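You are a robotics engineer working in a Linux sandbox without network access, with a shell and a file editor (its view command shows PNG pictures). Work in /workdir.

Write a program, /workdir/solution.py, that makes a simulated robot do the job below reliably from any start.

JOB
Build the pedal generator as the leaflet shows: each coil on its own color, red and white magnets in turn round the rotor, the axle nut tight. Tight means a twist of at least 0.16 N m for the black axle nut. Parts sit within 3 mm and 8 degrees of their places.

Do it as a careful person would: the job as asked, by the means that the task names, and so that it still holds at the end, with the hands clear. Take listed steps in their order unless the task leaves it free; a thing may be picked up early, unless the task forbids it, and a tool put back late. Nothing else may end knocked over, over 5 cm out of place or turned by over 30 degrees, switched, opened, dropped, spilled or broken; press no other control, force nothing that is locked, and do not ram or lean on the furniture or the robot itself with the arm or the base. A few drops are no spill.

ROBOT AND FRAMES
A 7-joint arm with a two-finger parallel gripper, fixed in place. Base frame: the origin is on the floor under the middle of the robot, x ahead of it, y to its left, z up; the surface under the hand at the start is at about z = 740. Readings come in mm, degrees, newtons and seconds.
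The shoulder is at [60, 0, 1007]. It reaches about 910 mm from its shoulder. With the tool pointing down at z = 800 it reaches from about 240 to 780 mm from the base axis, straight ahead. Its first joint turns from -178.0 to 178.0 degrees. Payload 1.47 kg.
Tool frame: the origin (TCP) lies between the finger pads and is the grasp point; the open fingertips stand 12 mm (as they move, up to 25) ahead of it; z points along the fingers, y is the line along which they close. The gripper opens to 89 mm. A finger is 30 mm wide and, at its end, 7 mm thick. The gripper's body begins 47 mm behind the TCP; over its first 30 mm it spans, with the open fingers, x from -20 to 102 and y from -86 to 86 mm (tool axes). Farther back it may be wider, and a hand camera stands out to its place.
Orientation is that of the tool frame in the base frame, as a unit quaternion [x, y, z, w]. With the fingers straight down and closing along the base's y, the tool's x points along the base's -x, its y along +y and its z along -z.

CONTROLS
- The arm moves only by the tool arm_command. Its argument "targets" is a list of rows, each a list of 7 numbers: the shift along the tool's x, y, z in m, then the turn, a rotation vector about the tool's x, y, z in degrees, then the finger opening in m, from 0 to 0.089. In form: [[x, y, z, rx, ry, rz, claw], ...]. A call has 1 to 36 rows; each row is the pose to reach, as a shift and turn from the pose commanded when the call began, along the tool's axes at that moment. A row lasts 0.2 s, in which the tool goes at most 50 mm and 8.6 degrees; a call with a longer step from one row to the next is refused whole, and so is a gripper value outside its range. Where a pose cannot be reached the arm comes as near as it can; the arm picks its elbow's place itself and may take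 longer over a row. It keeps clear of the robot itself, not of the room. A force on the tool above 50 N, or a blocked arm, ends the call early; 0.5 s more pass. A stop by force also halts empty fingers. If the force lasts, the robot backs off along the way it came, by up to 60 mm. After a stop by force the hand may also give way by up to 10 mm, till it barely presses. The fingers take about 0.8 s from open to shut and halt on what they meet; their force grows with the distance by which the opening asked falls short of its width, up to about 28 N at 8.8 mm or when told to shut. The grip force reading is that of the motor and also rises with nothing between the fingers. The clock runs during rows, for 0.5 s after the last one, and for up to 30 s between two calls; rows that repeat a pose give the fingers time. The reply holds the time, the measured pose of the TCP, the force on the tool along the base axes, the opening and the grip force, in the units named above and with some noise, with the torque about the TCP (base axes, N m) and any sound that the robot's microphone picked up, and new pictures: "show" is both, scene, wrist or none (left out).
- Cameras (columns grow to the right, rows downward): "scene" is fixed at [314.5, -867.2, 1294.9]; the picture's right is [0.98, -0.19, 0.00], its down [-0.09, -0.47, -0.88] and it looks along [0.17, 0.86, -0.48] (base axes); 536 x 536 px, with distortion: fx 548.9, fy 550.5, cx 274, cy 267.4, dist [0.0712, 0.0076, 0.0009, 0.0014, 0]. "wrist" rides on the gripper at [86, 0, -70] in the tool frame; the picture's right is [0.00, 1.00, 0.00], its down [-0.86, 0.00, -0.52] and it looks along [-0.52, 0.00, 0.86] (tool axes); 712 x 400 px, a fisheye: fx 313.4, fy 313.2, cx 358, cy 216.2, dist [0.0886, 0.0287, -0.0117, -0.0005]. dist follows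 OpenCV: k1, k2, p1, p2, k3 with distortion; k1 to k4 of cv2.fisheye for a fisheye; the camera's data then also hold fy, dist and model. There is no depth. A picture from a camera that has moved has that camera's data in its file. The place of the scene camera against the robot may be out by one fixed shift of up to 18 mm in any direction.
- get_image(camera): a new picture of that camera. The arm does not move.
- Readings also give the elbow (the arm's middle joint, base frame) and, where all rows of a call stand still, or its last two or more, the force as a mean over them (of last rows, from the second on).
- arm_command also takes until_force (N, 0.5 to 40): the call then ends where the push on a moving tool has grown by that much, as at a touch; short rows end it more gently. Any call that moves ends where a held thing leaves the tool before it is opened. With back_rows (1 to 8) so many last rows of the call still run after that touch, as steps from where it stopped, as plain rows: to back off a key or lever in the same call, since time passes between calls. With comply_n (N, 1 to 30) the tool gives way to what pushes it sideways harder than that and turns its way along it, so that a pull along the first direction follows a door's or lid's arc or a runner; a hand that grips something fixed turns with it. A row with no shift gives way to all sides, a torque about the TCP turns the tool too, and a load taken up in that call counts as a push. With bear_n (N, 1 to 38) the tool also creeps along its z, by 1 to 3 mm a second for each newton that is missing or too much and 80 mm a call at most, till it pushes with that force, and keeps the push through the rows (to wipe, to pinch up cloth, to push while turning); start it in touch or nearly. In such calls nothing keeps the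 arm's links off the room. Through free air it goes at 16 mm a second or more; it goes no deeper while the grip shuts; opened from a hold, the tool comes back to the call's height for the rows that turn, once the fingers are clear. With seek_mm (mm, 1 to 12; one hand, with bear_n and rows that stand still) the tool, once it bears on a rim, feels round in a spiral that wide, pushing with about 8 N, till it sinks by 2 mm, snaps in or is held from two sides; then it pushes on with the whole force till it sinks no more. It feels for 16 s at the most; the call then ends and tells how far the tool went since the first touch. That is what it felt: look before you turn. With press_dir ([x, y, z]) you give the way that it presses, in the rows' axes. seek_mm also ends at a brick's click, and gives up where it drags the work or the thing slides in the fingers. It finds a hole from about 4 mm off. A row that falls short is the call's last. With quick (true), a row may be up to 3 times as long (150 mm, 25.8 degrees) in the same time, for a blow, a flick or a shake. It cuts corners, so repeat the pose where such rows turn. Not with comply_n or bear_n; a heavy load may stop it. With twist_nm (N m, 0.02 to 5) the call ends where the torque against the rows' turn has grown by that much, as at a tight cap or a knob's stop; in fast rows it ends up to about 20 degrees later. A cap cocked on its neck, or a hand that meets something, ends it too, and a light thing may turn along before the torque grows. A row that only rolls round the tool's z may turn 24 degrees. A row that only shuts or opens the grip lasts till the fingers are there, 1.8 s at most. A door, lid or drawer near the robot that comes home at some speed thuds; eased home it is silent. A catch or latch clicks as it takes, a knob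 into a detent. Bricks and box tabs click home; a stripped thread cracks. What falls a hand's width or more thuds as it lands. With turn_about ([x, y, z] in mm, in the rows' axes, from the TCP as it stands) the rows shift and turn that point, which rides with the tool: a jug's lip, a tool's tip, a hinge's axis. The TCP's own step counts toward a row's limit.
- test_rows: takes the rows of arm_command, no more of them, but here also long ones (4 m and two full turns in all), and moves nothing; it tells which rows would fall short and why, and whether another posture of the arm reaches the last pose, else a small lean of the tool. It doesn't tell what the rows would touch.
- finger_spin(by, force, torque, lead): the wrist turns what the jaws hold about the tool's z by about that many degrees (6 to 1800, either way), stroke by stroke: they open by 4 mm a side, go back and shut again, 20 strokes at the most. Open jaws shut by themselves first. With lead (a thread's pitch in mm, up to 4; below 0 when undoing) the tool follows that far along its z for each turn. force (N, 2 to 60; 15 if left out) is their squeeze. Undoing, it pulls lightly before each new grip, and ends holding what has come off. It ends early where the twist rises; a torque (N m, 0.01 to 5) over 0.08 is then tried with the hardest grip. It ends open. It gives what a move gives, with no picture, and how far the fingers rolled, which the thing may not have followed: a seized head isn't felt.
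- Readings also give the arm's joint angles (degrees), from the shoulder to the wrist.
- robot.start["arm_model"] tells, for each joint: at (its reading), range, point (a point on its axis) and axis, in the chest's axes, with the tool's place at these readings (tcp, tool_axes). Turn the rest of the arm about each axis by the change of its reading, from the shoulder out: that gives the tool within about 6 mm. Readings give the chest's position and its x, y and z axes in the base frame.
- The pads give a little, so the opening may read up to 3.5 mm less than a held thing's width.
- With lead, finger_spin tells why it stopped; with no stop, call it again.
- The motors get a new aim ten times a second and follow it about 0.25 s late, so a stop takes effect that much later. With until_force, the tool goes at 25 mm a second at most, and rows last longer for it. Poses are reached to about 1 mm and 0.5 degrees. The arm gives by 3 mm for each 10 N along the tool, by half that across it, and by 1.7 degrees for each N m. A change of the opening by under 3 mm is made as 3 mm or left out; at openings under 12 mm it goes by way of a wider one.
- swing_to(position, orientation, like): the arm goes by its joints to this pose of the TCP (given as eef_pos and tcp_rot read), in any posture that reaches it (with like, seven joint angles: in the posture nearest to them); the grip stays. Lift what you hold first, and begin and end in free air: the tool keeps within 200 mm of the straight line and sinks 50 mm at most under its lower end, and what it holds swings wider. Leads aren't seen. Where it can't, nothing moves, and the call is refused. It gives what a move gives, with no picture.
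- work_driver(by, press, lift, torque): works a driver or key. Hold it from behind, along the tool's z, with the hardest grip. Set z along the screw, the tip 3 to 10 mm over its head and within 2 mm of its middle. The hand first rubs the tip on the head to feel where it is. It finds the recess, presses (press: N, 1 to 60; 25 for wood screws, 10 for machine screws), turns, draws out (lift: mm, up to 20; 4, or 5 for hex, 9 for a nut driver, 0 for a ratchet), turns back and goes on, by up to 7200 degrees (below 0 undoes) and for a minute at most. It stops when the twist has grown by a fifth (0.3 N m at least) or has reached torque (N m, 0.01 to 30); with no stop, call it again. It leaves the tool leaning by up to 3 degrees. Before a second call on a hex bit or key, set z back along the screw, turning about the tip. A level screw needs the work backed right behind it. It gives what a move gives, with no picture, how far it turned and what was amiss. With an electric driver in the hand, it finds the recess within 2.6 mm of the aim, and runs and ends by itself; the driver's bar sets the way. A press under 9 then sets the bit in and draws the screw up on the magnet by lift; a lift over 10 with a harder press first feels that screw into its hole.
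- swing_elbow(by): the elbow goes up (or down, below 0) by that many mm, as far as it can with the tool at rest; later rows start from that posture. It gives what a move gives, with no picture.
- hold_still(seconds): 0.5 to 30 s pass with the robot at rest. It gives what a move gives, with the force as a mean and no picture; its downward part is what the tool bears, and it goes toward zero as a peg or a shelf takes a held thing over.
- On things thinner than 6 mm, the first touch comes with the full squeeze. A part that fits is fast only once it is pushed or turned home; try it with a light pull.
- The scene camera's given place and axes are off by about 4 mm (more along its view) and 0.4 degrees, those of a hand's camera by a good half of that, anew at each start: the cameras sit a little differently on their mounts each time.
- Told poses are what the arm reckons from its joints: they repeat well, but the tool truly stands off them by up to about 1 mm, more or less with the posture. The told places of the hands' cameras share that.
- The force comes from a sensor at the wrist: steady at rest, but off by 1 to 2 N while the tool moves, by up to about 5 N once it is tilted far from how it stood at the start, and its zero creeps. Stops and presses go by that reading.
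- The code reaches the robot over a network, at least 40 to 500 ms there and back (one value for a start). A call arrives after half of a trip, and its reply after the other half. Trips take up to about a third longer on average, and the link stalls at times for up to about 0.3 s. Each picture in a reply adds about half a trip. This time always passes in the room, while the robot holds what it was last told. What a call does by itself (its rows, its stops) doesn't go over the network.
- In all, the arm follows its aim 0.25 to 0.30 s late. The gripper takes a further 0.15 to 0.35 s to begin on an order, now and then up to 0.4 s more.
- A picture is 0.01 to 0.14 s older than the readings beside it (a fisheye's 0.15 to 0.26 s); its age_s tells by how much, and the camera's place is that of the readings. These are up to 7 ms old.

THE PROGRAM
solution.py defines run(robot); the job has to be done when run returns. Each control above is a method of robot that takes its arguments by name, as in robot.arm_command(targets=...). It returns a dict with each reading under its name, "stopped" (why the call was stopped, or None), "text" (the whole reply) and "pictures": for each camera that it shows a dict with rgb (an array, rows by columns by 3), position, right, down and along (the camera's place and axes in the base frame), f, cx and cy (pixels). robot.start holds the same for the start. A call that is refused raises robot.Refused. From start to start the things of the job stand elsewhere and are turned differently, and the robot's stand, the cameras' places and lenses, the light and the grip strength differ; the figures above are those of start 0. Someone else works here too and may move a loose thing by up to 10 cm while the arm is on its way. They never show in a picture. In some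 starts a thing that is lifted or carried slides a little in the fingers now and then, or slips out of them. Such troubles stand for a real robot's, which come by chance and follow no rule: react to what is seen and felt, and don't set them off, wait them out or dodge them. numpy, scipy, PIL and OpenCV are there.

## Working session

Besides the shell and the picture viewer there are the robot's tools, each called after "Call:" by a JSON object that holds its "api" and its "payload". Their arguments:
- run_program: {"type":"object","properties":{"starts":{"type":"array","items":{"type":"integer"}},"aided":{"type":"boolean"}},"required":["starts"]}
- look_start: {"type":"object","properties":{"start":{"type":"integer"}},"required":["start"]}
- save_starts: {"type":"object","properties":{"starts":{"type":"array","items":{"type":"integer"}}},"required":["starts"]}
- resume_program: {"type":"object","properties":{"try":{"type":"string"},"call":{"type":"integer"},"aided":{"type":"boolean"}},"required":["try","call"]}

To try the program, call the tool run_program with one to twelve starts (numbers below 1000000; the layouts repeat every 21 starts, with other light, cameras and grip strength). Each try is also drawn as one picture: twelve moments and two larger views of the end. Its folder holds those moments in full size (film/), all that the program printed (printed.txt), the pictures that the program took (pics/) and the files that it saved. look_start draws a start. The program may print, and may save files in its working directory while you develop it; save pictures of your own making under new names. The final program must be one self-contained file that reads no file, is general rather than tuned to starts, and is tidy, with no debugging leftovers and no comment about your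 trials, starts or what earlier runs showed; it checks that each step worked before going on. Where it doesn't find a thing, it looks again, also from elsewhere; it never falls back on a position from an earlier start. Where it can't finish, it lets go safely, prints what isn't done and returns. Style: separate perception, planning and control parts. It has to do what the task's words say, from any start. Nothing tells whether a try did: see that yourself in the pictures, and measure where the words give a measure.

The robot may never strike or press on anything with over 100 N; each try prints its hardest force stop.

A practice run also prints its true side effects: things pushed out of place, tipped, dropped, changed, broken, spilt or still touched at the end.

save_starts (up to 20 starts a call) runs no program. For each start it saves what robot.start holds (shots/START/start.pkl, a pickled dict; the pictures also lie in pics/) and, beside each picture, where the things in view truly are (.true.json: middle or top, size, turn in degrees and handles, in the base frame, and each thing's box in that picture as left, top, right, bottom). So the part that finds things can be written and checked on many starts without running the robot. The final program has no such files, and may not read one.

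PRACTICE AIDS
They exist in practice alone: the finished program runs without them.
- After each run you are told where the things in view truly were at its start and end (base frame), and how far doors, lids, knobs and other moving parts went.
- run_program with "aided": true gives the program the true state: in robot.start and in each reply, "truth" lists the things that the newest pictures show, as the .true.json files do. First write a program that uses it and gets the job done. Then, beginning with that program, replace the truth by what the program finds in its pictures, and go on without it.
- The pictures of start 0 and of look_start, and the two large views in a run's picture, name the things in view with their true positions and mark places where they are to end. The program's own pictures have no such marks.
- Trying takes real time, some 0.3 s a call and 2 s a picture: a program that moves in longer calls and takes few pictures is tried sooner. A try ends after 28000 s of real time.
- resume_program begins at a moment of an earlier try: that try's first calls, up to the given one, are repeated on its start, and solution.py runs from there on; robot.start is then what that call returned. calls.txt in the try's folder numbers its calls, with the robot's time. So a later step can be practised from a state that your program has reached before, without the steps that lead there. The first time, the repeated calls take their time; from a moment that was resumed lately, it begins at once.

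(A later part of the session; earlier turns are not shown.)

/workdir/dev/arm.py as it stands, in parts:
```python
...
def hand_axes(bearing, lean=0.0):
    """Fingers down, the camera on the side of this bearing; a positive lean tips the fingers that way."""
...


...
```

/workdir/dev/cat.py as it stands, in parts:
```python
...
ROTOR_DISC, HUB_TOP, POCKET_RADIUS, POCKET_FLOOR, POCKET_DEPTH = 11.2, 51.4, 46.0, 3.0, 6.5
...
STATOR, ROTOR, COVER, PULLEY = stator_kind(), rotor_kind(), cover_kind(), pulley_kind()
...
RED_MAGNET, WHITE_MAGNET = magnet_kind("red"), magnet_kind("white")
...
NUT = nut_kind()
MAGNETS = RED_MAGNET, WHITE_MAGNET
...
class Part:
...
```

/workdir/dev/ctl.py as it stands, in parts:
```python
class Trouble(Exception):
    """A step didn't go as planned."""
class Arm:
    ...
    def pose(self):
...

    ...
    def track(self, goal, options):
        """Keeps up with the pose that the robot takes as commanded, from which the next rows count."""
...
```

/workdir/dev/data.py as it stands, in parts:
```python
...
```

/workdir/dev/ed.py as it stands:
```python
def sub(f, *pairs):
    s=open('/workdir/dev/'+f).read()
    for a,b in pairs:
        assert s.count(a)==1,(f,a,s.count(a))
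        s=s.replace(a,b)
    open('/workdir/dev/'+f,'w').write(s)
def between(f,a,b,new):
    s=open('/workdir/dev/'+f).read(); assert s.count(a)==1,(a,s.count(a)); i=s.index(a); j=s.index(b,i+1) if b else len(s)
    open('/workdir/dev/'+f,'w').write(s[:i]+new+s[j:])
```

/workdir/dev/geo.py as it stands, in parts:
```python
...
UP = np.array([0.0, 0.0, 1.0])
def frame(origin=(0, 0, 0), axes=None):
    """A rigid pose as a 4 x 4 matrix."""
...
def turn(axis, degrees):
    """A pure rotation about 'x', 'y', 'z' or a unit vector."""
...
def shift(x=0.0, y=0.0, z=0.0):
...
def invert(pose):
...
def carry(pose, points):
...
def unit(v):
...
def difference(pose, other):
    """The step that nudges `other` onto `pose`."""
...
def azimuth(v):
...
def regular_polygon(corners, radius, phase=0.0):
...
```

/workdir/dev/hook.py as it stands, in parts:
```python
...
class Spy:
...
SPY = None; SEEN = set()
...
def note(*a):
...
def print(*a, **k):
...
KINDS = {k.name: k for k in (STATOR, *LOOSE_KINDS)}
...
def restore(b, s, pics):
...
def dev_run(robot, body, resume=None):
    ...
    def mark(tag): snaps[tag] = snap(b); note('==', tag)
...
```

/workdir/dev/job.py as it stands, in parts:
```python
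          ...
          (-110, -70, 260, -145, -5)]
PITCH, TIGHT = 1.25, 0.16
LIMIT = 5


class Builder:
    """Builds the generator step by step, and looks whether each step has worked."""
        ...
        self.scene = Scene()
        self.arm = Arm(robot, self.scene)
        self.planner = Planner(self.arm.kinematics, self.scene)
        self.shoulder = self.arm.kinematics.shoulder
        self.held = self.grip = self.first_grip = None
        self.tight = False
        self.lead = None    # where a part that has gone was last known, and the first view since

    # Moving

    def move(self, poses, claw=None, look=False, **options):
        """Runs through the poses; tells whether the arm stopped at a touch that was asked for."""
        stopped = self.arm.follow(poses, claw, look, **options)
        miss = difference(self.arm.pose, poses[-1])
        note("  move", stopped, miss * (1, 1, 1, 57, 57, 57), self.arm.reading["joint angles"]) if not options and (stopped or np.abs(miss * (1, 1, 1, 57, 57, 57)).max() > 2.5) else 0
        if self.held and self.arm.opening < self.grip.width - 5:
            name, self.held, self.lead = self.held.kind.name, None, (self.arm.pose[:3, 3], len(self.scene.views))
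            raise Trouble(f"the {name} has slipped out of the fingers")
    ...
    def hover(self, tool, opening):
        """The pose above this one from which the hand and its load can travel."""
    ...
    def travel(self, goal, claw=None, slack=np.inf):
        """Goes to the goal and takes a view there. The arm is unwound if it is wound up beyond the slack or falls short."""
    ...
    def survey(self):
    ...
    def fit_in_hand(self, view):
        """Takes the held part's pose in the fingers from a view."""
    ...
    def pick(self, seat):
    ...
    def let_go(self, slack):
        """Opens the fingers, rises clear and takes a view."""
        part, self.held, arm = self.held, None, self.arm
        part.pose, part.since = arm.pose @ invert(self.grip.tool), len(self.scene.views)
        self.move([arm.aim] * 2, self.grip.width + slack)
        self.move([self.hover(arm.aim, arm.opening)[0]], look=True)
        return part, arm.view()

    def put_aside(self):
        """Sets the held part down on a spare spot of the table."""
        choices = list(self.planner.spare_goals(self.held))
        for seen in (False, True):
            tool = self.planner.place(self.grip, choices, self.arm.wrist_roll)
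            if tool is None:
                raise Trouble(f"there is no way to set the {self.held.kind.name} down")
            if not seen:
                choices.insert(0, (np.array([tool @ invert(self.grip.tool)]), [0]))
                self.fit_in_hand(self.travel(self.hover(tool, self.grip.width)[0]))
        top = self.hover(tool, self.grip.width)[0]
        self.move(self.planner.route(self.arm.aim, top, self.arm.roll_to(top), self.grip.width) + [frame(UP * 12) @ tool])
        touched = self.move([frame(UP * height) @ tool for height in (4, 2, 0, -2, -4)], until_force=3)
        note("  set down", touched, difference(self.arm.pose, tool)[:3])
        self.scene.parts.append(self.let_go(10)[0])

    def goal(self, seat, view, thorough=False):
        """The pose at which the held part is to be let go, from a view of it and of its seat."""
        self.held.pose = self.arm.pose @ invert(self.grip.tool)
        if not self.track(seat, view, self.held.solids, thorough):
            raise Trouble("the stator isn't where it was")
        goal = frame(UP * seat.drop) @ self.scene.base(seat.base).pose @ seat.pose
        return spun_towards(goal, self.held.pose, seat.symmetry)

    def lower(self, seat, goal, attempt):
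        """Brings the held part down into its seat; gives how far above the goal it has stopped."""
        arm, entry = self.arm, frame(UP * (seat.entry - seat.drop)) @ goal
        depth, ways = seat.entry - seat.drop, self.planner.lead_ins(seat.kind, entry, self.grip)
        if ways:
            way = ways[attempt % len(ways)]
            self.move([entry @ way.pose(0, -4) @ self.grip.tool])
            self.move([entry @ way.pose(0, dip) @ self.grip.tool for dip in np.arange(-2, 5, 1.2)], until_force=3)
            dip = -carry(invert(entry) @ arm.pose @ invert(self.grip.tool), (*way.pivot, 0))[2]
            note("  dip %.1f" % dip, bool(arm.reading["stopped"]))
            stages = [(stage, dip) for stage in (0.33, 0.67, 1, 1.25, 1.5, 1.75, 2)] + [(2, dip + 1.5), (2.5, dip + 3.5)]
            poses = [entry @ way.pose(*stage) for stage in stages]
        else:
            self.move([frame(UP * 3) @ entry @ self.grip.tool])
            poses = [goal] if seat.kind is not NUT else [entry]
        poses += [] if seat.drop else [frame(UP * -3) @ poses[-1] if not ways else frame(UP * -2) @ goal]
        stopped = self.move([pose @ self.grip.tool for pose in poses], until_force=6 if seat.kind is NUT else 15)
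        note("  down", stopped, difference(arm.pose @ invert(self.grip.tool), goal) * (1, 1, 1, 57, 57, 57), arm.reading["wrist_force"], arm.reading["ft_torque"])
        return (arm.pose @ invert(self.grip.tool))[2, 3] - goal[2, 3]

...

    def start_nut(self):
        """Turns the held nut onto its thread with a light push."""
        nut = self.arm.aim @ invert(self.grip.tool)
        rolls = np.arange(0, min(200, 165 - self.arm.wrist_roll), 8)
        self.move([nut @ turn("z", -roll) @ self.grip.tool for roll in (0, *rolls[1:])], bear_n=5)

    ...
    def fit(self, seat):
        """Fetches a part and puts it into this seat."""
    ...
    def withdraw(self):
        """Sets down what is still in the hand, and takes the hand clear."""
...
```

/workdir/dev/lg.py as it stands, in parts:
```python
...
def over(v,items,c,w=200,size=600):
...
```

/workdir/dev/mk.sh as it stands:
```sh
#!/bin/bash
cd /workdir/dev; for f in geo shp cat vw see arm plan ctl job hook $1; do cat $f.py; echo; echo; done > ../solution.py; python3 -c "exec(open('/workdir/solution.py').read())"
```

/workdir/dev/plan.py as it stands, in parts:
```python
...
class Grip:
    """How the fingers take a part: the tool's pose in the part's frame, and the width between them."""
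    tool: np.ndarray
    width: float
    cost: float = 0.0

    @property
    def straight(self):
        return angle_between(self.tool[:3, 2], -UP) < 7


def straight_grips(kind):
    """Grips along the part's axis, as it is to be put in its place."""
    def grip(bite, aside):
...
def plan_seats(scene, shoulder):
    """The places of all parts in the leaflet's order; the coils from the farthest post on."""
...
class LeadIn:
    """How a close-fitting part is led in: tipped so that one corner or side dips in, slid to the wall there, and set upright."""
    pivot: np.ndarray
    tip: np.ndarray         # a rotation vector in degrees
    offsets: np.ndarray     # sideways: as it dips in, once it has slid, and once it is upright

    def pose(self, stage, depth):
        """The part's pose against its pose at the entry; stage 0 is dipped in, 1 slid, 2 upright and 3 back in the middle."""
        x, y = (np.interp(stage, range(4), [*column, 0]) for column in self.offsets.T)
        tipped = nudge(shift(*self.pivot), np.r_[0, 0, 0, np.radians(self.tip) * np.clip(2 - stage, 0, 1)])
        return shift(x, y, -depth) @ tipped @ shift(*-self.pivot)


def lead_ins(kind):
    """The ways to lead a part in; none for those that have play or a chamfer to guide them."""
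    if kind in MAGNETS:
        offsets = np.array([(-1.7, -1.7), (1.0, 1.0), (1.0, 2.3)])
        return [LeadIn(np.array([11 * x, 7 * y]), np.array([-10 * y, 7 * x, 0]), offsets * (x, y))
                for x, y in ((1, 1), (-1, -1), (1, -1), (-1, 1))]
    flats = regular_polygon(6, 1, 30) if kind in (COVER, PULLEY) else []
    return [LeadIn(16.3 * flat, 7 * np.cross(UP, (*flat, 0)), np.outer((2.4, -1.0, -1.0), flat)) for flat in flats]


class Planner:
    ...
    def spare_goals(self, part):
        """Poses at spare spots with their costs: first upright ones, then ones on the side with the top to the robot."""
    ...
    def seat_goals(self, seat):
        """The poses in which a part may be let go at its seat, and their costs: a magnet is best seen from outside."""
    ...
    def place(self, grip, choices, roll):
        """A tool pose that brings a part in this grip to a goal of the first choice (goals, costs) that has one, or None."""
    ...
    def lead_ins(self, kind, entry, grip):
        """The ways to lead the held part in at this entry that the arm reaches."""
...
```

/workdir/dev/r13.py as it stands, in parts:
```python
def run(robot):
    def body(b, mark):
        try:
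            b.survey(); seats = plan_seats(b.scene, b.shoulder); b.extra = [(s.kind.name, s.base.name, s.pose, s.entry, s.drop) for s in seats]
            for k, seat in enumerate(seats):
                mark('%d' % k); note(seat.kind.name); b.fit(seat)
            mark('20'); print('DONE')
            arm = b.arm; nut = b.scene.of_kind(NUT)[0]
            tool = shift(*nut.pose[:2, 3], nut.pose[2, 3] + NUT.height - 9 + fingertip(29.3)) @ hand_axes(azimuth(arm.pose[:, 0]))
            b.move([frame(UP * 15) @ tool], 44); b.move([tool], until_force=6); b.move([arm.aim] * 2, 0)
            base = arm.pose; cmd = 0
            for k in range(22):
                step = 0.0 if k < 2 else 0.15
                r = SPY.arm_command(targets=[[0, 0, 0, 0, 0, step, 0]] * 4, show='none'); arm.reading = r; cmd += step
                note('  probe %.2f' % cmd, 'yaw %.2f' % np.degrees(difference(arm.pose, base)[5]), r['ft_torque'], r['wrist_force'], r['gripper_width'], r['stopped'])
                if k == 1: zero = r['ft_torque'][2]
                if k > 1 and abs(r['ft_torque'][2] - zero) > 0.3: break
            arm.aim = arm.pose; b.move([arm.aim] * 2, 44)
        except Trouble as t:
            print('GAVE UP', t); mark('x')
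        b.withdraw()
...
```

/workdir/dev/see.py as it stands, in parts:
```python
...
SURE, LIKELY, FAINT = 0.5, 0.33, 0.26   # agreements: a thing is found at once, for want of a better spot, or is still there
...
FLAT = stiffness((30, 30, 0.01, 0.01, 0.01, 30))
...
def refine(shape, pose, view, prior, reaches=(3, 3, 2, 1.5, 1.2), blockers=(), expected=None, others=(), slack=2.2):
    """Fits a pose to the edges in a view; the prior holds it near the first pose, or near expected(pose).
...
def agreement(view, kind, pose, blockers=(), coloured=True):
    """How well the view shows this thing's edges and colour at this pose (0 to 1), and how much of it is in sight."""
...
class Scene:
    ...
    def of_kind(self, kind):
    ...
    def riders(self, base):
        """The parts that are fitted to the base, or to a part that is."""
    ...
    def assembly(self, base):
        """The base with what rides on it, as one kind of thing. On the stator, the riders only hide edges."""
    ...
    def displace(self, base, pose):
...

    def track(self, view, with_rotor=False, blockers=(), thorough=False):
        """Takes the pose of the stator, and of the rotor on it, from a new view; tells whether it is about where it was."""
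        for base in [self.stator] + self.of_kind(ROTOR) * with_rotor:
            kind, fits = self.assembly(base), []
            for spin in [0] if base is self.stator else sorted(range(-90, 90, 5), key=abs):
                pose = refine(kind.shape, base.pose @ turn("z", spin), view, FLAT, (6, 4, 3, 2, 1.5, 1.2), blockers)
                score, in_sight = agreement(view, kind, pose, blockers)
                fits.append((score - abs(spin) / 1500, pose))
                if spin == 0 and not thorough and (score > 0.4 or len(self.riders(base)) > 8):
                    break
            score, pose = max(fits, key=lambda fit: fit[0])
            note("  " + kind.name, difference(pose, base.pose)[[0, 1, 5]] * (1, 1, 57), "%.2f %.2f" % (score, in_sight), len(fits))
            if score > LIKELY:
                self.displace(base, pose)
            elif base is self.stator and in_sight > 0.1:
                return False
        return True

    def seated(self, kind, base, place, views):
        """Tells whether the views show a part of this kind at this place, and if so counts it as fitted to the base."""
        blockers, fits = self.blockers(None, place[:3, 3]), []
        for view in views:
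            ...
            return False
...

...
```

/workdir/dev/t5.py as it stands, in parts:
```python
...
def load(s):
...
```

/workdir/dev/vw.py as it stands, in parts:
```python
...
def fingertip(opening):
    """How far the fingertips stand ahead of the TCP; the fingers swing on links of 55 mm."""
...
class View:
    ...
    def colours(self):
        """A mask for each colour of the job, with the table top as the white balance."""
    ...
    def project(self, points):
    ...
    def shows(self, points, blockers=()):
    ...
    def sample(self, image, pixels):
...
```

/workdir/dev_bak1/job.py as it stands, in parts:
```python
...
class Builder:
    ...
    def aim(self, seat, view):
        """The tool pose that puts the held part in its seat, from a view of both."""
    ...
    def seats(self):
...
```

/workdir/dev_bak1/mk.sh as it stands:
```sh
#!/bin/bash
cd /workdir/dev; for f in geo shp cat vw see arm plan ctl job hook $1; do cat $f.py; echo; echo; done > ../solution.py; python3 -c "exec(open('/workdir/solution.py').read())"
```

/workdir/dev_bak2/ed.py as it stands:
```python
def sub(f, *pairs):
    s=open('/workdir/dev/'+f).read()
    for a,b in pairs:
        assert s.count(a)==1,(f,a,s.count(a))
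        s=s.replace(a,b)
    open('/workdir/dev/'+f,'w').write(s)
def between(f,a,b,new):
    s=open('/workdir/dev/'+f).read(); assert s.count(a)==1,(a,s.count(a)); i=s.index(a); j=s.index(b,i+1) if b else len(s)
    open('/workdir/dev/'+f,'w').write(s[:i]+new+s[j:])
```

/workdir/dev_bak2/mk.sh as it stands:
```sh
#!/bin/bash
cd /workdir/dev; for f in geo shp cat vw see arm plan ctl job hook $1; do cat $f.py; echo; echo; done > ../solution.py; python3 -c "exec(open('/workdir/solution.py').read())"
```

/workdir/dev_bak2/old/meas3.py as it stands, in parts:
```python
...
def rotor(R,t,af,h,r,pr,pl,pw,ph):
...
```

```bash
cd /workdir/dev; cat > t12.py <<'E'
from lg import *
L=pickle.load(open(glob.glob('/workdir/runs/031*/log.pkl')[0],'rb')); b=Builder(type('R',(),dict(start=L['start']))); s=L['snaps']['15']
restore(b,dict(s,nviews=len(L['pics'])),L['pics']); sc=b.scene
rot=sc.of_kind(ROTOR)[0]; K=sc.assembly(rot); ims=[]
for k in (77,85,86,87,88,89):
    v=sc.views[k]; ims.append(over(v,[(K,rot.pose)],v.project(rot.centre),330,500))
cv2.imwrite('/tmp/a.png',np.vstack([np.hstack(ims[:3]),np.hstack(ims[3:])])[...,::-1])
print([ (t,azimuth(p[1][:,0])) for t in L['snaps'] for p in L['snaps'][t]['parts'] if p[0]=='rotor'])
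E
python3 t12.py
```

```text
[('0', np.float64(48.2210654605488)), ('1', np.float64(48.2210654605488)), ('2', np.float64(48.2210654605488)), ('3', np.float64(48.2210654605488)), ('4', np.float64(48.2210654605488)), ('5', np.float64(48.2210654605488)), ('6', np.float64(48.2210654605488)), ('7', np.float64(48.2210654605488)), ('8', np.float64(-14.029401981918088)), ('9', np.float64(-13.824893160063885)), ('10', np.float64(-12.529481378903194)), ('11', np.float64(-12.160840613140271)), ('12', np.float64(-13.403542548231732)), ('13', np.float64(-12.373387914119943)), ('14', np.float64(-12.073531008232811)), ('15', np.float64(-12.175096749432925)), ('16', np.float64(9.3715945759013)), ('17', np.float64(8.619872998407443)), ('18', np.float64(6.997723106556944)), ('19', np.float64(7.0110238509367315)), ('20', np.float64(6.915746003842651))]
```

View /tmp/a.png

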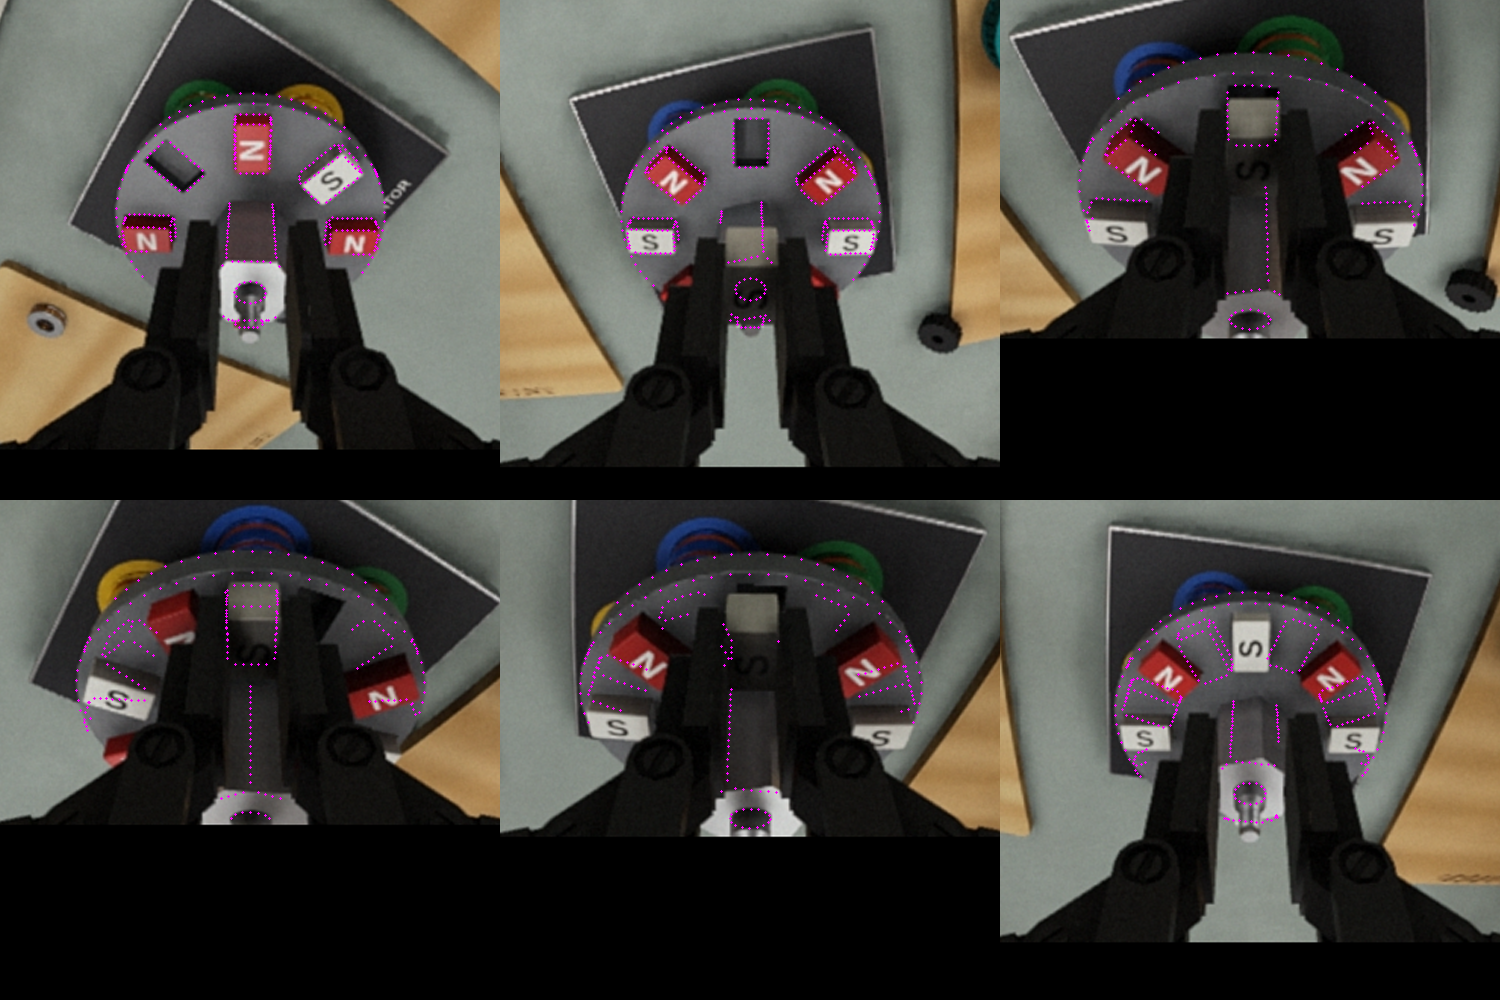

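```bash
cd /workdir/dev; cat > t12.py <<'E'
from lg import *
L=pickle.load(open(glob.glob('/workdir/runs/031*/log.pkl')[0],'rb')); b=Builder(type('R',(),dict(start=L['start']))); s=L['snaps']['17']
restore(b,dict(s,nviews=len(L['pics'])),L['pics']); sc=b.scene
rot=sc.of_kind(ROTOR)[0]; K=sc.assembly(rot); ims=[]
H={h[0]:h for h in L['hands']}; grip=None
for k in (101,102,103,104,105,106):
    v=sc.views[k]
    if k in H: grip=np.linalg.inv(v.told_tool)@H[k][3]
    pl=v.told_tool@grip
    sc.track(v,True,Part(PULLEY,pl).solids)
    print(k,azimuth(rot.pose[:,0]),azimuth(pl[:,0]),pl[:3,3]-rot.pose[:3,3])
    ims.append(over(v,[(K,rot.pose),(PULLEY,pl)],v.project(pl[:3,3])-(0,20),230,500))
cv2.imwrite('/tmp/a.png',np.vstack([np.hstack(ims[:3]),np.hstack(ims[3:])])[...,::-1])
E
python3 t12.py
```

```text
101 8.499226638253143 7.6169505316966 [-0.34 -0.36 84.43]
102 8.156506494030616 8.437575050402108 [ 0.25 -0.07 56.63]
103 6.7884118096396655 8.120522437846843 [-0.65  0.99 58.07]
104 5.587385091509464 7.382206691071025 [ 1.66  1.83 58.49]
105 5.354638167598345 4.718202101502929 [ 0.14  1.49 57.65]
106 6.888258729268865 -17.765571029139803 [-0.98  0.43 58.64]
```

View /tmp/a.png

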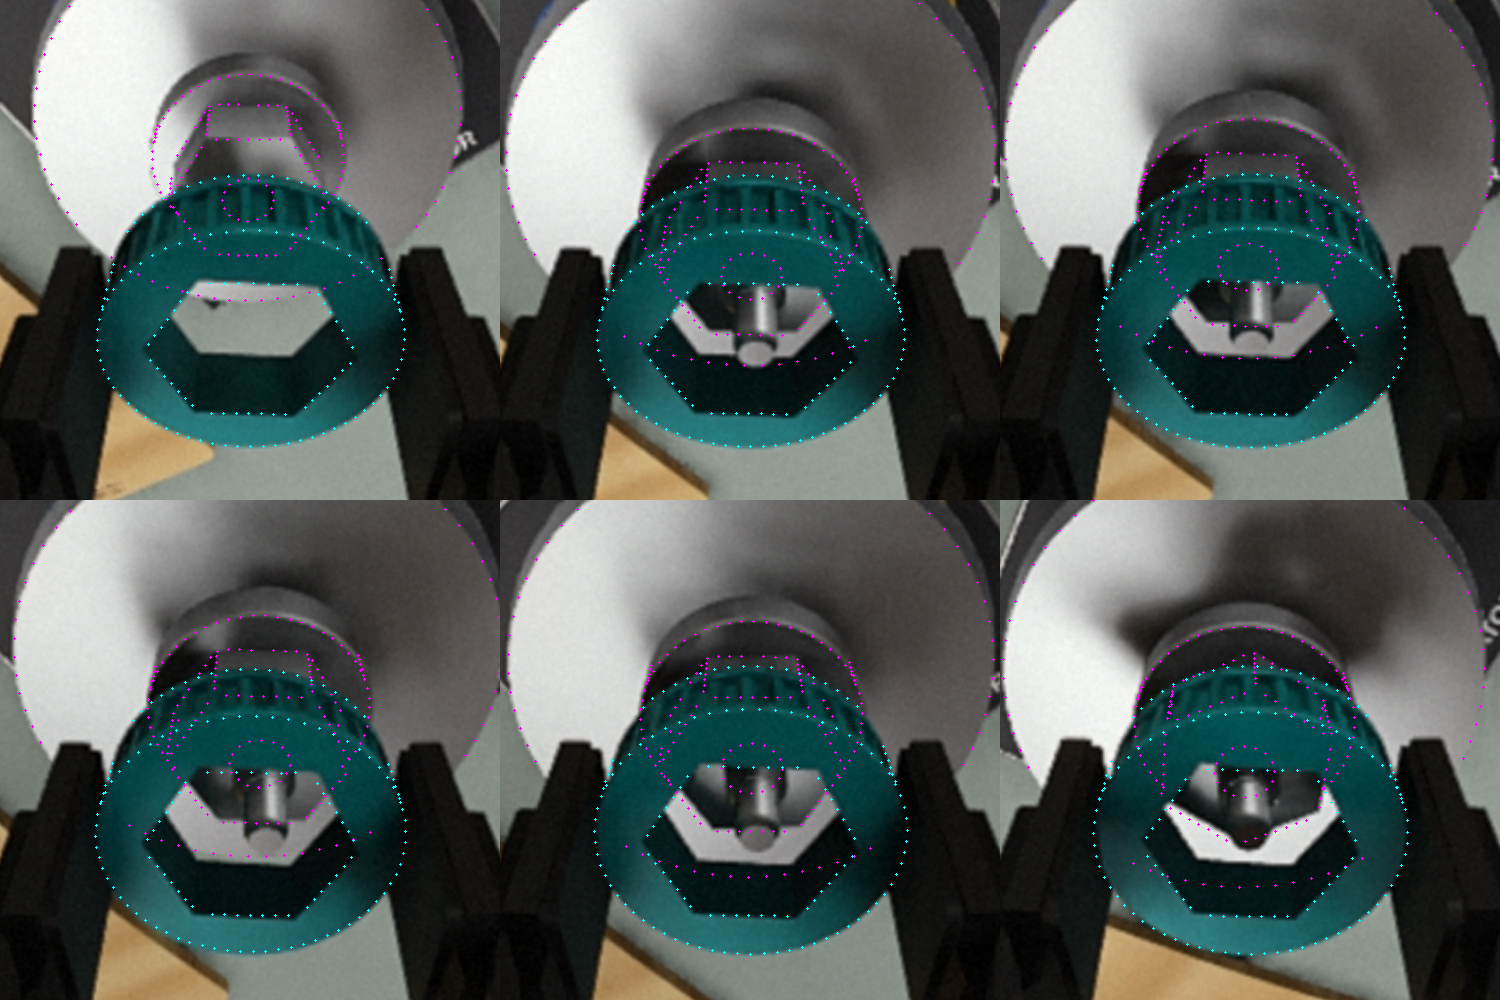

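```bash
cd /workdir/dev; rm -rf ../dev_bak3; cp -r ../dev ../dev_bak3; cat > /tmp/e.py <<'E'
import sys; sys.path.insert(0,'/workdir/dev')
from ed import *
between('see.py','    def track(self, view, with_rotor','    def seated(','''    def miscoloured(self, rotor, pose, view, blockers):
        """With the rotor at this pose, the share of its pockets in sight that show red without a red magnet, or the reverse."""
        spots = np.c_[regular_polygon(8, POCKET_RADIUS + 8), np.full(8, POCKET_FLOOR + RED_MAGNET.height)]
        reds = [part.centre for part in self.of_kind(RED_MAGNET) if part.base]
        expected = [any(np.linalg.norm(red - spot) < 16 for red in reds) for spot in carry(rotor.pose, spots)]
        covers = [solid for part in self.riders(rotor) if part.kind not in MAGNETS for solid in part.solids]
        seen = view.shows(carry(pose, spots), [*blockers, *covers, *rotor.solids])
        red = view.sample(view.colours["red"], view.project(carry(pose, spots))) > 0
        return (seen & (red != expected)).sum() / (seen.sum() + 1)

    def track(self, view, with_rotor=False, blockers=(), thorough=False):
        """Takes the pose of the stator, and of the rotor on it, from a new view; tells whether it is about where it was."""
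        for base in [self.stator] + self.of_kind(ROTOR) * with_rotor:
            kind, fits = self.assembly(base), []
            for spin in [0] if base is self.stator else sorted(range(-90, 90, 5), key=abs):
                pose = refine(kind.shape, base.pose @ turn("z", spin), view, FLAT, (6, 4, 3, 2, 1.5, 1.2), blockers)
                score, in_sight = agreement(view, kind, pose, blockers)
                if base is not self.stator:
                    score -= 0.3 * self.miscoloured(base, pose, view, blockers)
                fits.append((score - min(abs(spin), 10) * (0.002 if thorough else 0.006) - abs(spin) / 2500, pose))
                if spin == 0 and not thorough and (score > 0.4 or len(self.riders(base)) > 8):
                    break
            score, pose = max(fits, key=lambda fit: fit[0])
            note("  " + kind.name, difference(pose, base.pose)[[0, 1, 5]] * (1, 1, 57), "%.2f %.2f" % (score, in_sight), len(fits))
            if score > (LIKELY if base is self.stator else FAINT):
                self.displace(base, pose)
            elif base is self.stator and in_sight > 0.1:
                return False
        return True

''')
sub('plan.py',('''    flats = regular_polygon(6, 1, 30) if kind in (COVER, PULLEY) else []
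    return [LeadIn(16.3 * flat, 7 * np.cross(UP, (*flat, 0)), np.outer((2.4, -1.0, -1.0), flat)) for flat in flats]''',
'''    flats = regular_polygon(6, 1, 30) if kind in (COVER, PULLEY) else []
    return [LeadIn(16.3 * flat, 8 * np.cross(UP, (*flat, 0)), np.outer((3.8, -0.3, -0.9), flat), True) for flat in flats]'''),
('''    offsets: np.ndarray     # sideways: as it dips in, once it has slid, and once it is upright
''','''    offsets: np.ndarray     # sideways: as it dips in, once it has slid, and once it is upright
    by_touch: bool = False  # whether the slide goes on till the wall is felt
'''))
between('job.py','    def lower(self, seat','    def start_nut','''    def feel_for_wall(self, dipped, slid):
        """Slides the held part from the one pose towards the other till it bears there; gives how far off that pose it is."""
        way = unit((slid - dipped)[:3, 3])
        for reach in (8, 2.5, 2.5):
            start = frame(difference(self.held_at, dipped)[:3] * (1, 1, 0)) @ dipped @ self.grip.tool
            self.move([frame(way * step) @ start for step in np.arange(0, reach, 0.8)], until_force=5)
            note("  wall", bool(self.arm.reading["stopped"]), difference(self.held_at, slid)[:3], self.arm.reading["wrist_force"])
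            if np.linalg.norm(difference(self.arm.pose, start)[:2]) < 0.4:
                break
        return frame(difference(self.held_at, slid)[:3] * (1, 1, 0))

    def lead_in(self, way, entry):
        """Dips the held part in at the entry; gives the poses that take it upright into the hole."""
        self.move([entry @ way.pose(0, -4) @ self.grip.tool])
        self.move([entry @ way.pose(0, dip) @ self.grip.tool for dip in np.arange(-2, 7 if way.by_touch else 5, 1.2)], until_force=3)
        dip = -carry(invert(entry) @ self.held_at, (*way.pivot, 0))[2]
        note("  dip %.1f" % dip, bool(self.arm.reading["stopped"]))
        stages = [(stage, dip) for stage in (0.33, 0.67, 1, 1.25, 1.5, 1.75, 2)] + [(2, dip + 1.5), (2.5, dip + 3.5), (3, dip + 3.5)]
        if way.by_touch:
            entry, stages = self.feel_for_wall(entry @ way.pose(0, dip), entry @ way.pose(1, dip)) @ entry, stages[3:]
        return [entry @ way.pose(*stage) for stage in stages]

    def lower(self, seat, goal, attempt):
        """Brings the held part down into its seat; gives how far above the goal it has stopped."""
        entry = frame(UP * (seat.entry - seat.drop)) @ goal
        if ways := self.planner.lead_ins(seat.kind, entry, self.grip):
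            *poses, middle = self.lead_in(ways[attempt % len(ways)], entry)
            poses.append(frame(UP * (goal[2, 3] - 2 - middle[2, 3])) @ middle)
        else:
            self.move([frame(UP * 3) @ entry @ self.grip.tool])
            poses = [entry if seat.kind is NUT else goal]
            poses += [] if seat.drop else [frame(UP * -3) @ poses[0]]
        stopped = self.move([pose @ self.grip.tool for pose in poses], until_force=FORCES.get(seat.kind, 15))
        note("  down", stopped, difference(self.held_at, goal) * (1, 1, 1, 57, 57, 57), self.arm.reading["wrist_force"], self.arm.reading["ft_torque"])
        return self.held_at[2, 3] - goal[2, 3]

    def insert(self, seat, tool):
        """Puts the held part into its seat, in a new way each time that it sticks."""
        for attempt in range(5):
            view = self.travel(self.hover(tool, self.grip.width)[0])
            self.fit_in_hand(view)
            goal = self.goal(seat, view, thorough=attempt > 0)
            above = frame(UP * (seat.entry - seat.drop + 6)) @ goal @ self.grip.tool
            look = seat.base is ROTOR or attempt > 0
            self.move([frame(UP * (self.arm.aim[2, 3] - above[2, 3])) @ above, above], look=look)
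            if look:
                goal = self.goal(seat, self.arm.view())
            if self.lower(seat, goal, attempt) < (seat.entry if seat.kind is NUT else 2.5):
                return
            tool = goal @ self.grip.tool
        self.put_aside()
        raise Trouble(f"the {seat.kind.name} doesn't go into its place")

''')
sub('job.py',('''    # Moving
''','''    @property
    def held_at(self):
        """The pose of the part in the fingers."""
        return self.arm.pose @ invert(self.grip.tool)

    # Moving
'''),
("PITCH, TIGHT = 1.25, 0.16\n","PITCH, TIGHT = 1.25, 0.16\nFORCES = {NUT: 6, COVER: 10, PULLEY: 10}    # the push at which a part counts as stuck, where it is less than 15 N\n"),
("part.pose, part.since = arm.pose @ invert(self.grip.tool), len(self.scene.views)","part.pose, part.since = self.held_at, len(self.scene.views)"),
("self.held.pose = self.arm.pose @ invert(self.grip.tool)\n        if not","self.held.pose = self.held_at\n        if not"),
("        choices = list(self.planner.spare_goals(self.held))\n","        choices = list(self.planner.spare_goals(self.held))\n        choices += [(frame(UP * 4) @ goals, costs) for goals, costs in choices]\n"))
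E
python3 /tmp/e.py
cat > t13.py <<'E'
from lg import *
for run in sys.argv[1:]:
  L=pickle.load(open(glob.glob(f'/workdir/runs/{run}*/log.pkl')[0],'rb')); b=Builder(type('R',(),dict(start=L['start'])))
  H={h[0]:h for h in L['hands']}
  for tag in range(8,16):
    s=L['snaps'][str(tag)]; n1=L['snaps'][str(tag+1)]['nviews']
    ks=[k for k in H if s['nviews']<=k<n1 and np.linalg.norm(H[k][3][:2,3]-s['stator'][1][:2,3])<70][:1]
    for k in ks+[ks[0]+1]:
        restore(b,dict(s,nviews=k+1),L['pics']); sc=b.scene; v=sc.views[k]; rot=sc.of_kind(ROTOR)[0]; K=sc.assembly(rot)
        bl=Part(KINDS[H[ks[0]][1]],v.told_tool@invert(sc.views[ks[0]].told_tool)@H[ks[0]][3]).solids; out=[]
        for spin in (0,-45,45,-90,90):
            pose=refine(K.shape,rot.pose@turn('z',spin),v,FLAT,(6,4,3,2,1.5,1.2),bl)
            out.append('%.2f/%.2f'%(agreement(v,K,pose,bl)[0],sc.miscoloured(rot,pose,v,bl)))
        print(run,tag,k,*out)
E
python3 t13.py 031 030
```

```text
031 8 42 0.68/0.00 0.66/0.00 0.66/0.00 0.67/0.00 0.67/0.00
031 8 43 0.47/0.00 0.45/0.00 0.45/0.00 0.44/0.00 0.44/0.00
031 9 46 0.66/0.00 0.56/0.33 0.61/0.33 0.63/0.17 0.56/0.33
031 9 47 0.55/0.33 0.49/0.00 0.52/0.00 0.51/0.00 0.46/0.33
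031 10 50 0.58/0.00 0.56/0.17 0.54/0.33 0.53/0.17 0.45/0.33
031 10 51 0.64/0.00 0.54/0.00 0.55/0.33 0.53/0.00 0.47/0.00
031 11 54 0.66/0.00 0.59/0.44 0.58/0.44 0.52/0.22 0.52/0.22
031 11 55 0.52/0.14 0.43/0.29 0.45/0.29 0.40/0.43 0.40/0.14
031 12 64 0.62/0.00 0.58/0.17 0.60/0.33 0.50/0.33 0.54/0.17
031 12 65 0.50/0.00 0.42/0.00 0.46/0.33 0.46/0.00 0.45/0.00
031 13 68 0.61/0.17 0.53/0.33 0.58/0.33 0.43/0.17 0.52/0.33
031 13 69 0.47/0.00 0.47/0.33 0.44/0.33 0.39/0.67 0.39/0.33
031 14 75 0.55/0.14 0.46/0.43 0.54/0.43 0.44/0.43 0.47/0.43
031 14 76 0.58/0.00 0.46/0.33 0.50/0.33 0.43/0.00 0.45/0.00
031 15 85 0.51/0.00 0.47/0.83 0.48/0.83 0.48/0.00 0.46/0.00
031 15 86 0.33/0.00 0.34/0.67 0.37/0.67 0.32/0.00 0.32/0.00
030 8 44 0.71/0.00 0.69/0.00 0.70/0.00 0.69/0.00 0.69/0.00
030 8 45 0.63/0.00 0.60/0.00 0.60/0.00 0.60/0.00 0.60/0.00
030 9 48 0.64/0.00 0.54/0.33 0.60/0.33 0.62/0.17 0.53/0.33
030 9 49 0.57/0.00 0.57/0.33 0.52/0.33 0.52/0.33 0.47/0.67
030 10 52 0.66/0.00 0.53/0.22 0.60/0.22 0.53/0.22 0.53/0.22
030 10 53 0.52/0.00 0.42/0.29 0.47/0.29 0.42/0.14 0.42/0.14
030 11 56 0.63/0.00 0.56/0.44 0.57/0.44 0.50/0.22 0.51/0.22
030 11 57 0.50/0.00 0.44/0.43 0.46/0.43 0.41/0.29 0.42/0.29
030 12 60 0.62/0.00 0.58/0.17 0.59/0.33 0.50/0.33 0.53/0.17
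030 12 61 0.51/0.00 0.44/0.00 0.47/0.33 0.44/0.00 0.42/0.00
030 13 64 0.64/0.00 0.56/0.50 0.61/0.50 0.45/0.33 0.54/0.17
030 13 65 0.52/0.00 0.45/0.33 0.47/0.33 0.38/0.67 0.41/0.33
030 14 71 0.62/0.00 0.52/0.50 0.59/0.50 0.48/0.33 0.53/0.33
030 14 72 0.54/0.00 0.47/0.33 0.52/0.33 0.45/0.00 0.47/0.00
030 15 83 0.59/0.00 0.56/0.83 0.56/0.83 0.55/0.00 0.56/0.00
030 15 84 0.39/0.00 0.36/0.67 0.40/0.67 0.34/0.00 0.34/0.00
```

```bash
cd /workdir/dev; cat > /tmp/e.py <<'E'
import sys; sys.path.insert(0,'/workdir/dev')
from ed import *
sub('see.py',('that show red without a red magnet, or the reverse.','that show red though they hold no red magnet.'),
('''        expected = [any(np.linalg.norm(red - spot) < 16 for red in reds) for spot in carry(rotor.pose, spots)]
''','''        plain = [all(np.linalg.norm(red - spot) > 16 for red in reds) for spot in carry(rotor.pose, spots)]
'''),("(seen & (red != expected)).sum()","(seen & red & plain).sum()"),("0.3 * self.miscoloured","0.4 * self.miscoloured"))
E
python3 /tmp/e.py; python3 t13.py 031 | tail -14
cat > r14.py <<'E'
def truth_of(r, name):
    return [(t['centre'], t.get('turn'), t.get('tilt')) for t in r.get('truth', []) if name in t['name']]
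def nut_probe(b):
    arm = b.arm; nut = b.scene.of_kind(NUT)[0]
    tool = shift(*nut.pose[:2, 3], nut.pose[2, 3] + NUT.height - 9 + fingertip(29.3)) @ hand_axes(azimuth(arm.pose[:, 0]))
    b.move([frame(UP * 15) @ tool], 44, look=True); note('  truth', truth_of(arm.reading, 'nut'), truth_of(arm.reading, 'stator'), truth_of(arm.reading, 'rotor'))
    b.move([tool], until_force=6); b.move([arm.aim] * 2, 0)
    base = arm.pose; cmd = 0
    for step in (0, 0.5, 1, 2, 4, 8, 8, 8):
        r = SPY.arm_command(targets=[[0, 0, 0, 0, 0, step * k / 4, 0] for k in (1, 2, 3, 4, 4, 4, 4)], show='both'); arm.reading = r; cmd += step
        note('  probe %.2f' % cmd, 'yaw %.2f' % np.degrees(difference(arm.pose, base)[5]), r['ft_torque'], r['wrist_force'], r['gripper_width'], r['stopped'], truth_of(r, 'nut'), truth_of(r, 'stator'), truth_of(r, 'rotor'))
    arm.aim = arm.pose; b.move([arm.aim] * 2, 44)
def battery(b, seat, errors):
    arm = b.arm; tool = b.planner.place(b.grip, [b.planner.seat_goals(seat)], arm.wrist_roll)
    for n, (x, y, z, spin) in enumerate(errors):
        view = b.travel(b.hover(tool, b.grip.width)[0]); b.fit_in_hand(view); goal = b.goal(seat, view, thorough=False); tool = goal @ b.grip.tool
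        goal = shift(x, y, z) @ goal @ turn('z', spin)
        above = frame(UP * (seat.entry + 6)) @ goal @ b.grip.tool
        b.move([frame(UP * (arm.aim[2, 3] - above[2, 3])) @ above, above])
        h = b.lower(seat, goal, n); note('RESULT', x, y, z, spin, 'way', n % 6, 'h %.1f' % h)
        if n == 0 and h < 3:
            at = arm.pose
            for d in ((-1.5, 0), (1.5, 0), (0, -1.5), (0, 1.5), (0, 0)):
                b.move([shift(*d) @ at] * 4); note('  play', d, difference(arm.pose, at)[:3], arm.reading['wrist_force'])
def run(robot):
    def body(b, mark):
        b.survey(); seats = plan_seats(b.scene, b.shoulder); b.extra = [(s.kind.name, s.base.name, s.pose, s.entry, s.drop) for s in seats]
        for k in (6, 7):
            mark('%d' % k); b.fit(seats[k])
        mark('17')
        while True:
            b.pick(seats[17])
            if b.grip.straight: break
            b.put_aside()
        mark('held')
        battery(b, seats[17], [(0, 0, 0, 0), (1.6, 0, 0, 0), (-1.6, 0, 0, 3), (0, 1.6, 1.5, 0), (0, -1.6, -1.5, -3), (1.2, 1.2, 0, 5), (-1.2, -1.2, 0, -5), (1.2, -1.2, 0, 2), (-1.2, 1.2, 0, -2), (0, 0, 0, 0)])
        b.put_aside()
        for k in (18, 19):
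            mark('%d' % k); b.fit(seats[k])
        mark('20'); nut_probe(b); mark('21')
        b.withdraw()
    dev_run(robot, body)
E
./mk.sh r14; python3 - <<'E'
import json,glob
print(json.load(open(sorted(glob.glob('/workdir/shots/*/pics/*.true.json'))[0]))[:2] if glob.glob('/workdir/shots/*/pics/*.true.json') else glob.glob('/workdir/shots/*/*')[:5])
E
```

```text
031 9 46 0.66/0.00 0.56/0.17 0.61/0.17 0.63/0.17 0.56/0.17
031 9 47 0.55/0.00 0.49/0.00 0.52/0.00 0.51/0.00 0.46/0.00
031 10 50 0.58/0.00 0.56/0.17 0.54/0.17 0.53/0.17 0.45/0.17
031 10 51 0.64/0.00 0.54/0.00 0.55/0.00 0.53/0.00 0.47/0.00
031 11 54 0.66/0.00 0.59/0.22 0.58/0.22 0.52/0.11 0.52/0.11
031 11 55 0.52/0.00 0.43/0.14 0.45/0.14 0.40/0.14 0.40/0.00
031 12 64 0.62/0.00 0.58/0.17 0.60/0.17 0.50/0.17 0.54/0.00
031 12 65 0.50/0.00 0.42/0.00 0.46/0.00 0.46/0.00 0.45/0.00
031 13 68 0.61/0.00 0.53/0.00 0.58/0.00 0.43/0.00 0.52/0.00
031 13 69 0.47/0.00 0.47/0.33 0.44/0.33 0.39/0.33 0.39/0.00
031 14 75 0.55/0.00 0.46/0.29 0.54/0.29 0.44/0.14 0.47/0.14
031 14 76 0.58/0.00 0.46/0.00 0.50/0.00 0.43/0.00 0.45/0.00
031 15 85 0.51/0.00 0.47/0.33 0.48/0.33 0.48/0.00 0.46/0.00
031 15 86 0.33/0.00 0.34/0.67 0.37/0.67 0.32/0.00 0.32/0.00Traceback (most recent call last):
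  File "<stdin>", line 2, in <module>
KeyError: slice(None, 2, None)
```

```bash
cd /workdir; head -c 700 $(ls shots/*/pics/*.true.json | head -1); python3 - <<'E'
import pickle,glob
L=pickle.load(open(glob.glob('/workdir/runs/025*/log.pkl')[0],'rb')); print([t for t in list(L['truths'].values())[-1] if 'nut' in t['name']])
E
```

```text
{"time_s": 0.0, "things": [{"name": "stator plate", "centre": [550.0, -15.0, 794.0], "size": [150.0, 150.0, 108.0], "yaw": -90.0, "tilt": 0, "foot_top_z": [740.0, 847.0], "box": [268, 254, 366, 331]}, {"name": "yellow coil", "centre": [576.0, 101.0, 755.0], "size": [30.0, 30.0, 20.0], "yaw": 142.0, "tilt": 24, "foot_top_z": [738.0, 773.0], "box": [305, 259, 321, 276]}, {"name": "green coil", "centre": [711.0, 115.0, 758.0], "size": [30.0, 30.0, 20.0], "yaw": -125.0, "tilt": 0, "foot_top_z": [748.0, 768.0], "box": [365, 250, 380, 265]}, {"name": "blue coil", "centre": [655.0, 116.0, 758.0], "size": [30.0, 30.0, 20.0], "yaw": 38.0, "tilt": 0, "foot_top_z": [748.0, 768.0], "box": [339, 253, 355[]
```

```bash
cd /workdir/dev; sed -i "s/t.get('turn')/t.get('yaw')/" r14.py; ./mk.sh r14
```

```text
(no output)
```

Call:
{"api": "run_program", "payload": {"starts": [54], "aided": true}}

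```text
start 54: the program ran to its end; ended at 586 s after 202 calls; force stops 0; side effects: none; picture: runs/032_start54/film.png
truly, at the start (base frame, mm): stator plate middle [427.0, -533.0, 794.0], turned -134.0 degrees; yellow coil middle [507.0, -432.0, 755.0], turned 84.0 degrees; green coil middle [504.0, -356.0, 758.0], turned 69.0 degrees; blue coil middle [398.0, -325.0, 755.0], turned -28.0 degrees; yellow coil middle [511.0, -261.0, 758.0], turned 9.0 degrees; green coil middle [437.0, -273.0, 750.0], turned -24.0 degrees; blue coil middle [605.0, -192.0, 758.0], turned -134.0 degrees; brass axle sleeve middle [598.0, -534.0, 751.0], turned 7.0 degrees; magnet rotor middle [680.0, -357.0, 774.0], turned 48.0 degrees; north magnet middle [106.0, -755.0, 747.0], turned 114.0 degrees; south magnet middle [340.0, -624.0, 756.0], turned -43.0 degrees; north magnet middle [215.0, -709.0, 756.0], turned -162.0 degrees; south magnet middle [184.0, -669.0, 756.0], turned -45.0 degrees; north magnet middle [87.0, -682.0, 756.0], turned -20.0 degrees; south magnet middle [191.0, -559.0, 756.0], turned -158.0 degrees; north magnet middle [23.0, -529.0, 748.0], turned -11.0 degrees
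truly, at the end (base frame, mm): stator plate middle [427.0, -533.0, 794.0], turned -134.0 degrees; yellow coil middle [454.0, -416.0, 755.0], turned -99.0 degrees; green coil middle [484.0, -334.0, 758.0], turned 73.0 degrees; blue coil middle [278.0, -285.0, 750.0], turned 135.0 degrees; yellow coil middle [481.0, -235.0, 758.0], turned 16.0 degrees; green coil middle [334.0, -209.0, 750.0], turned -78.0 degrees; blue coil middle [557.0, -151.0, 758.0], turned -118.0 degrees; magnet rotor middle [427.0, -533.0, 800.0], turned 0.0 degrees; north magnet middle [106.0, -755.0, 747.0], turned 114.0 degrees; south magnet middle [340.0, -624.0, 756.0], turned -43.0 degrees; north magnet middle [215.0, -709.0, 756.0], turned -162.0 degrees; south magnet middle [184.0, -669.0, 756.0], turned -45.0 degrees; north magnet middle [87.0, -682.0, 756.0], turned -20.0 degrees; south magnet middle [191.0, -559.0, 756.0], turned -158.0 degrees; north magnet middle [23.0, -529.0, 748.0], turned -11.0 degrees; south magnet middle [98.0, -612.0, 751.0], turned 111.0 degrees
28 90 !! Trying again: the fingers have not closed on the sleeve as they should.
157 354 !! Trying again: the bearing isn't where it was.
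```

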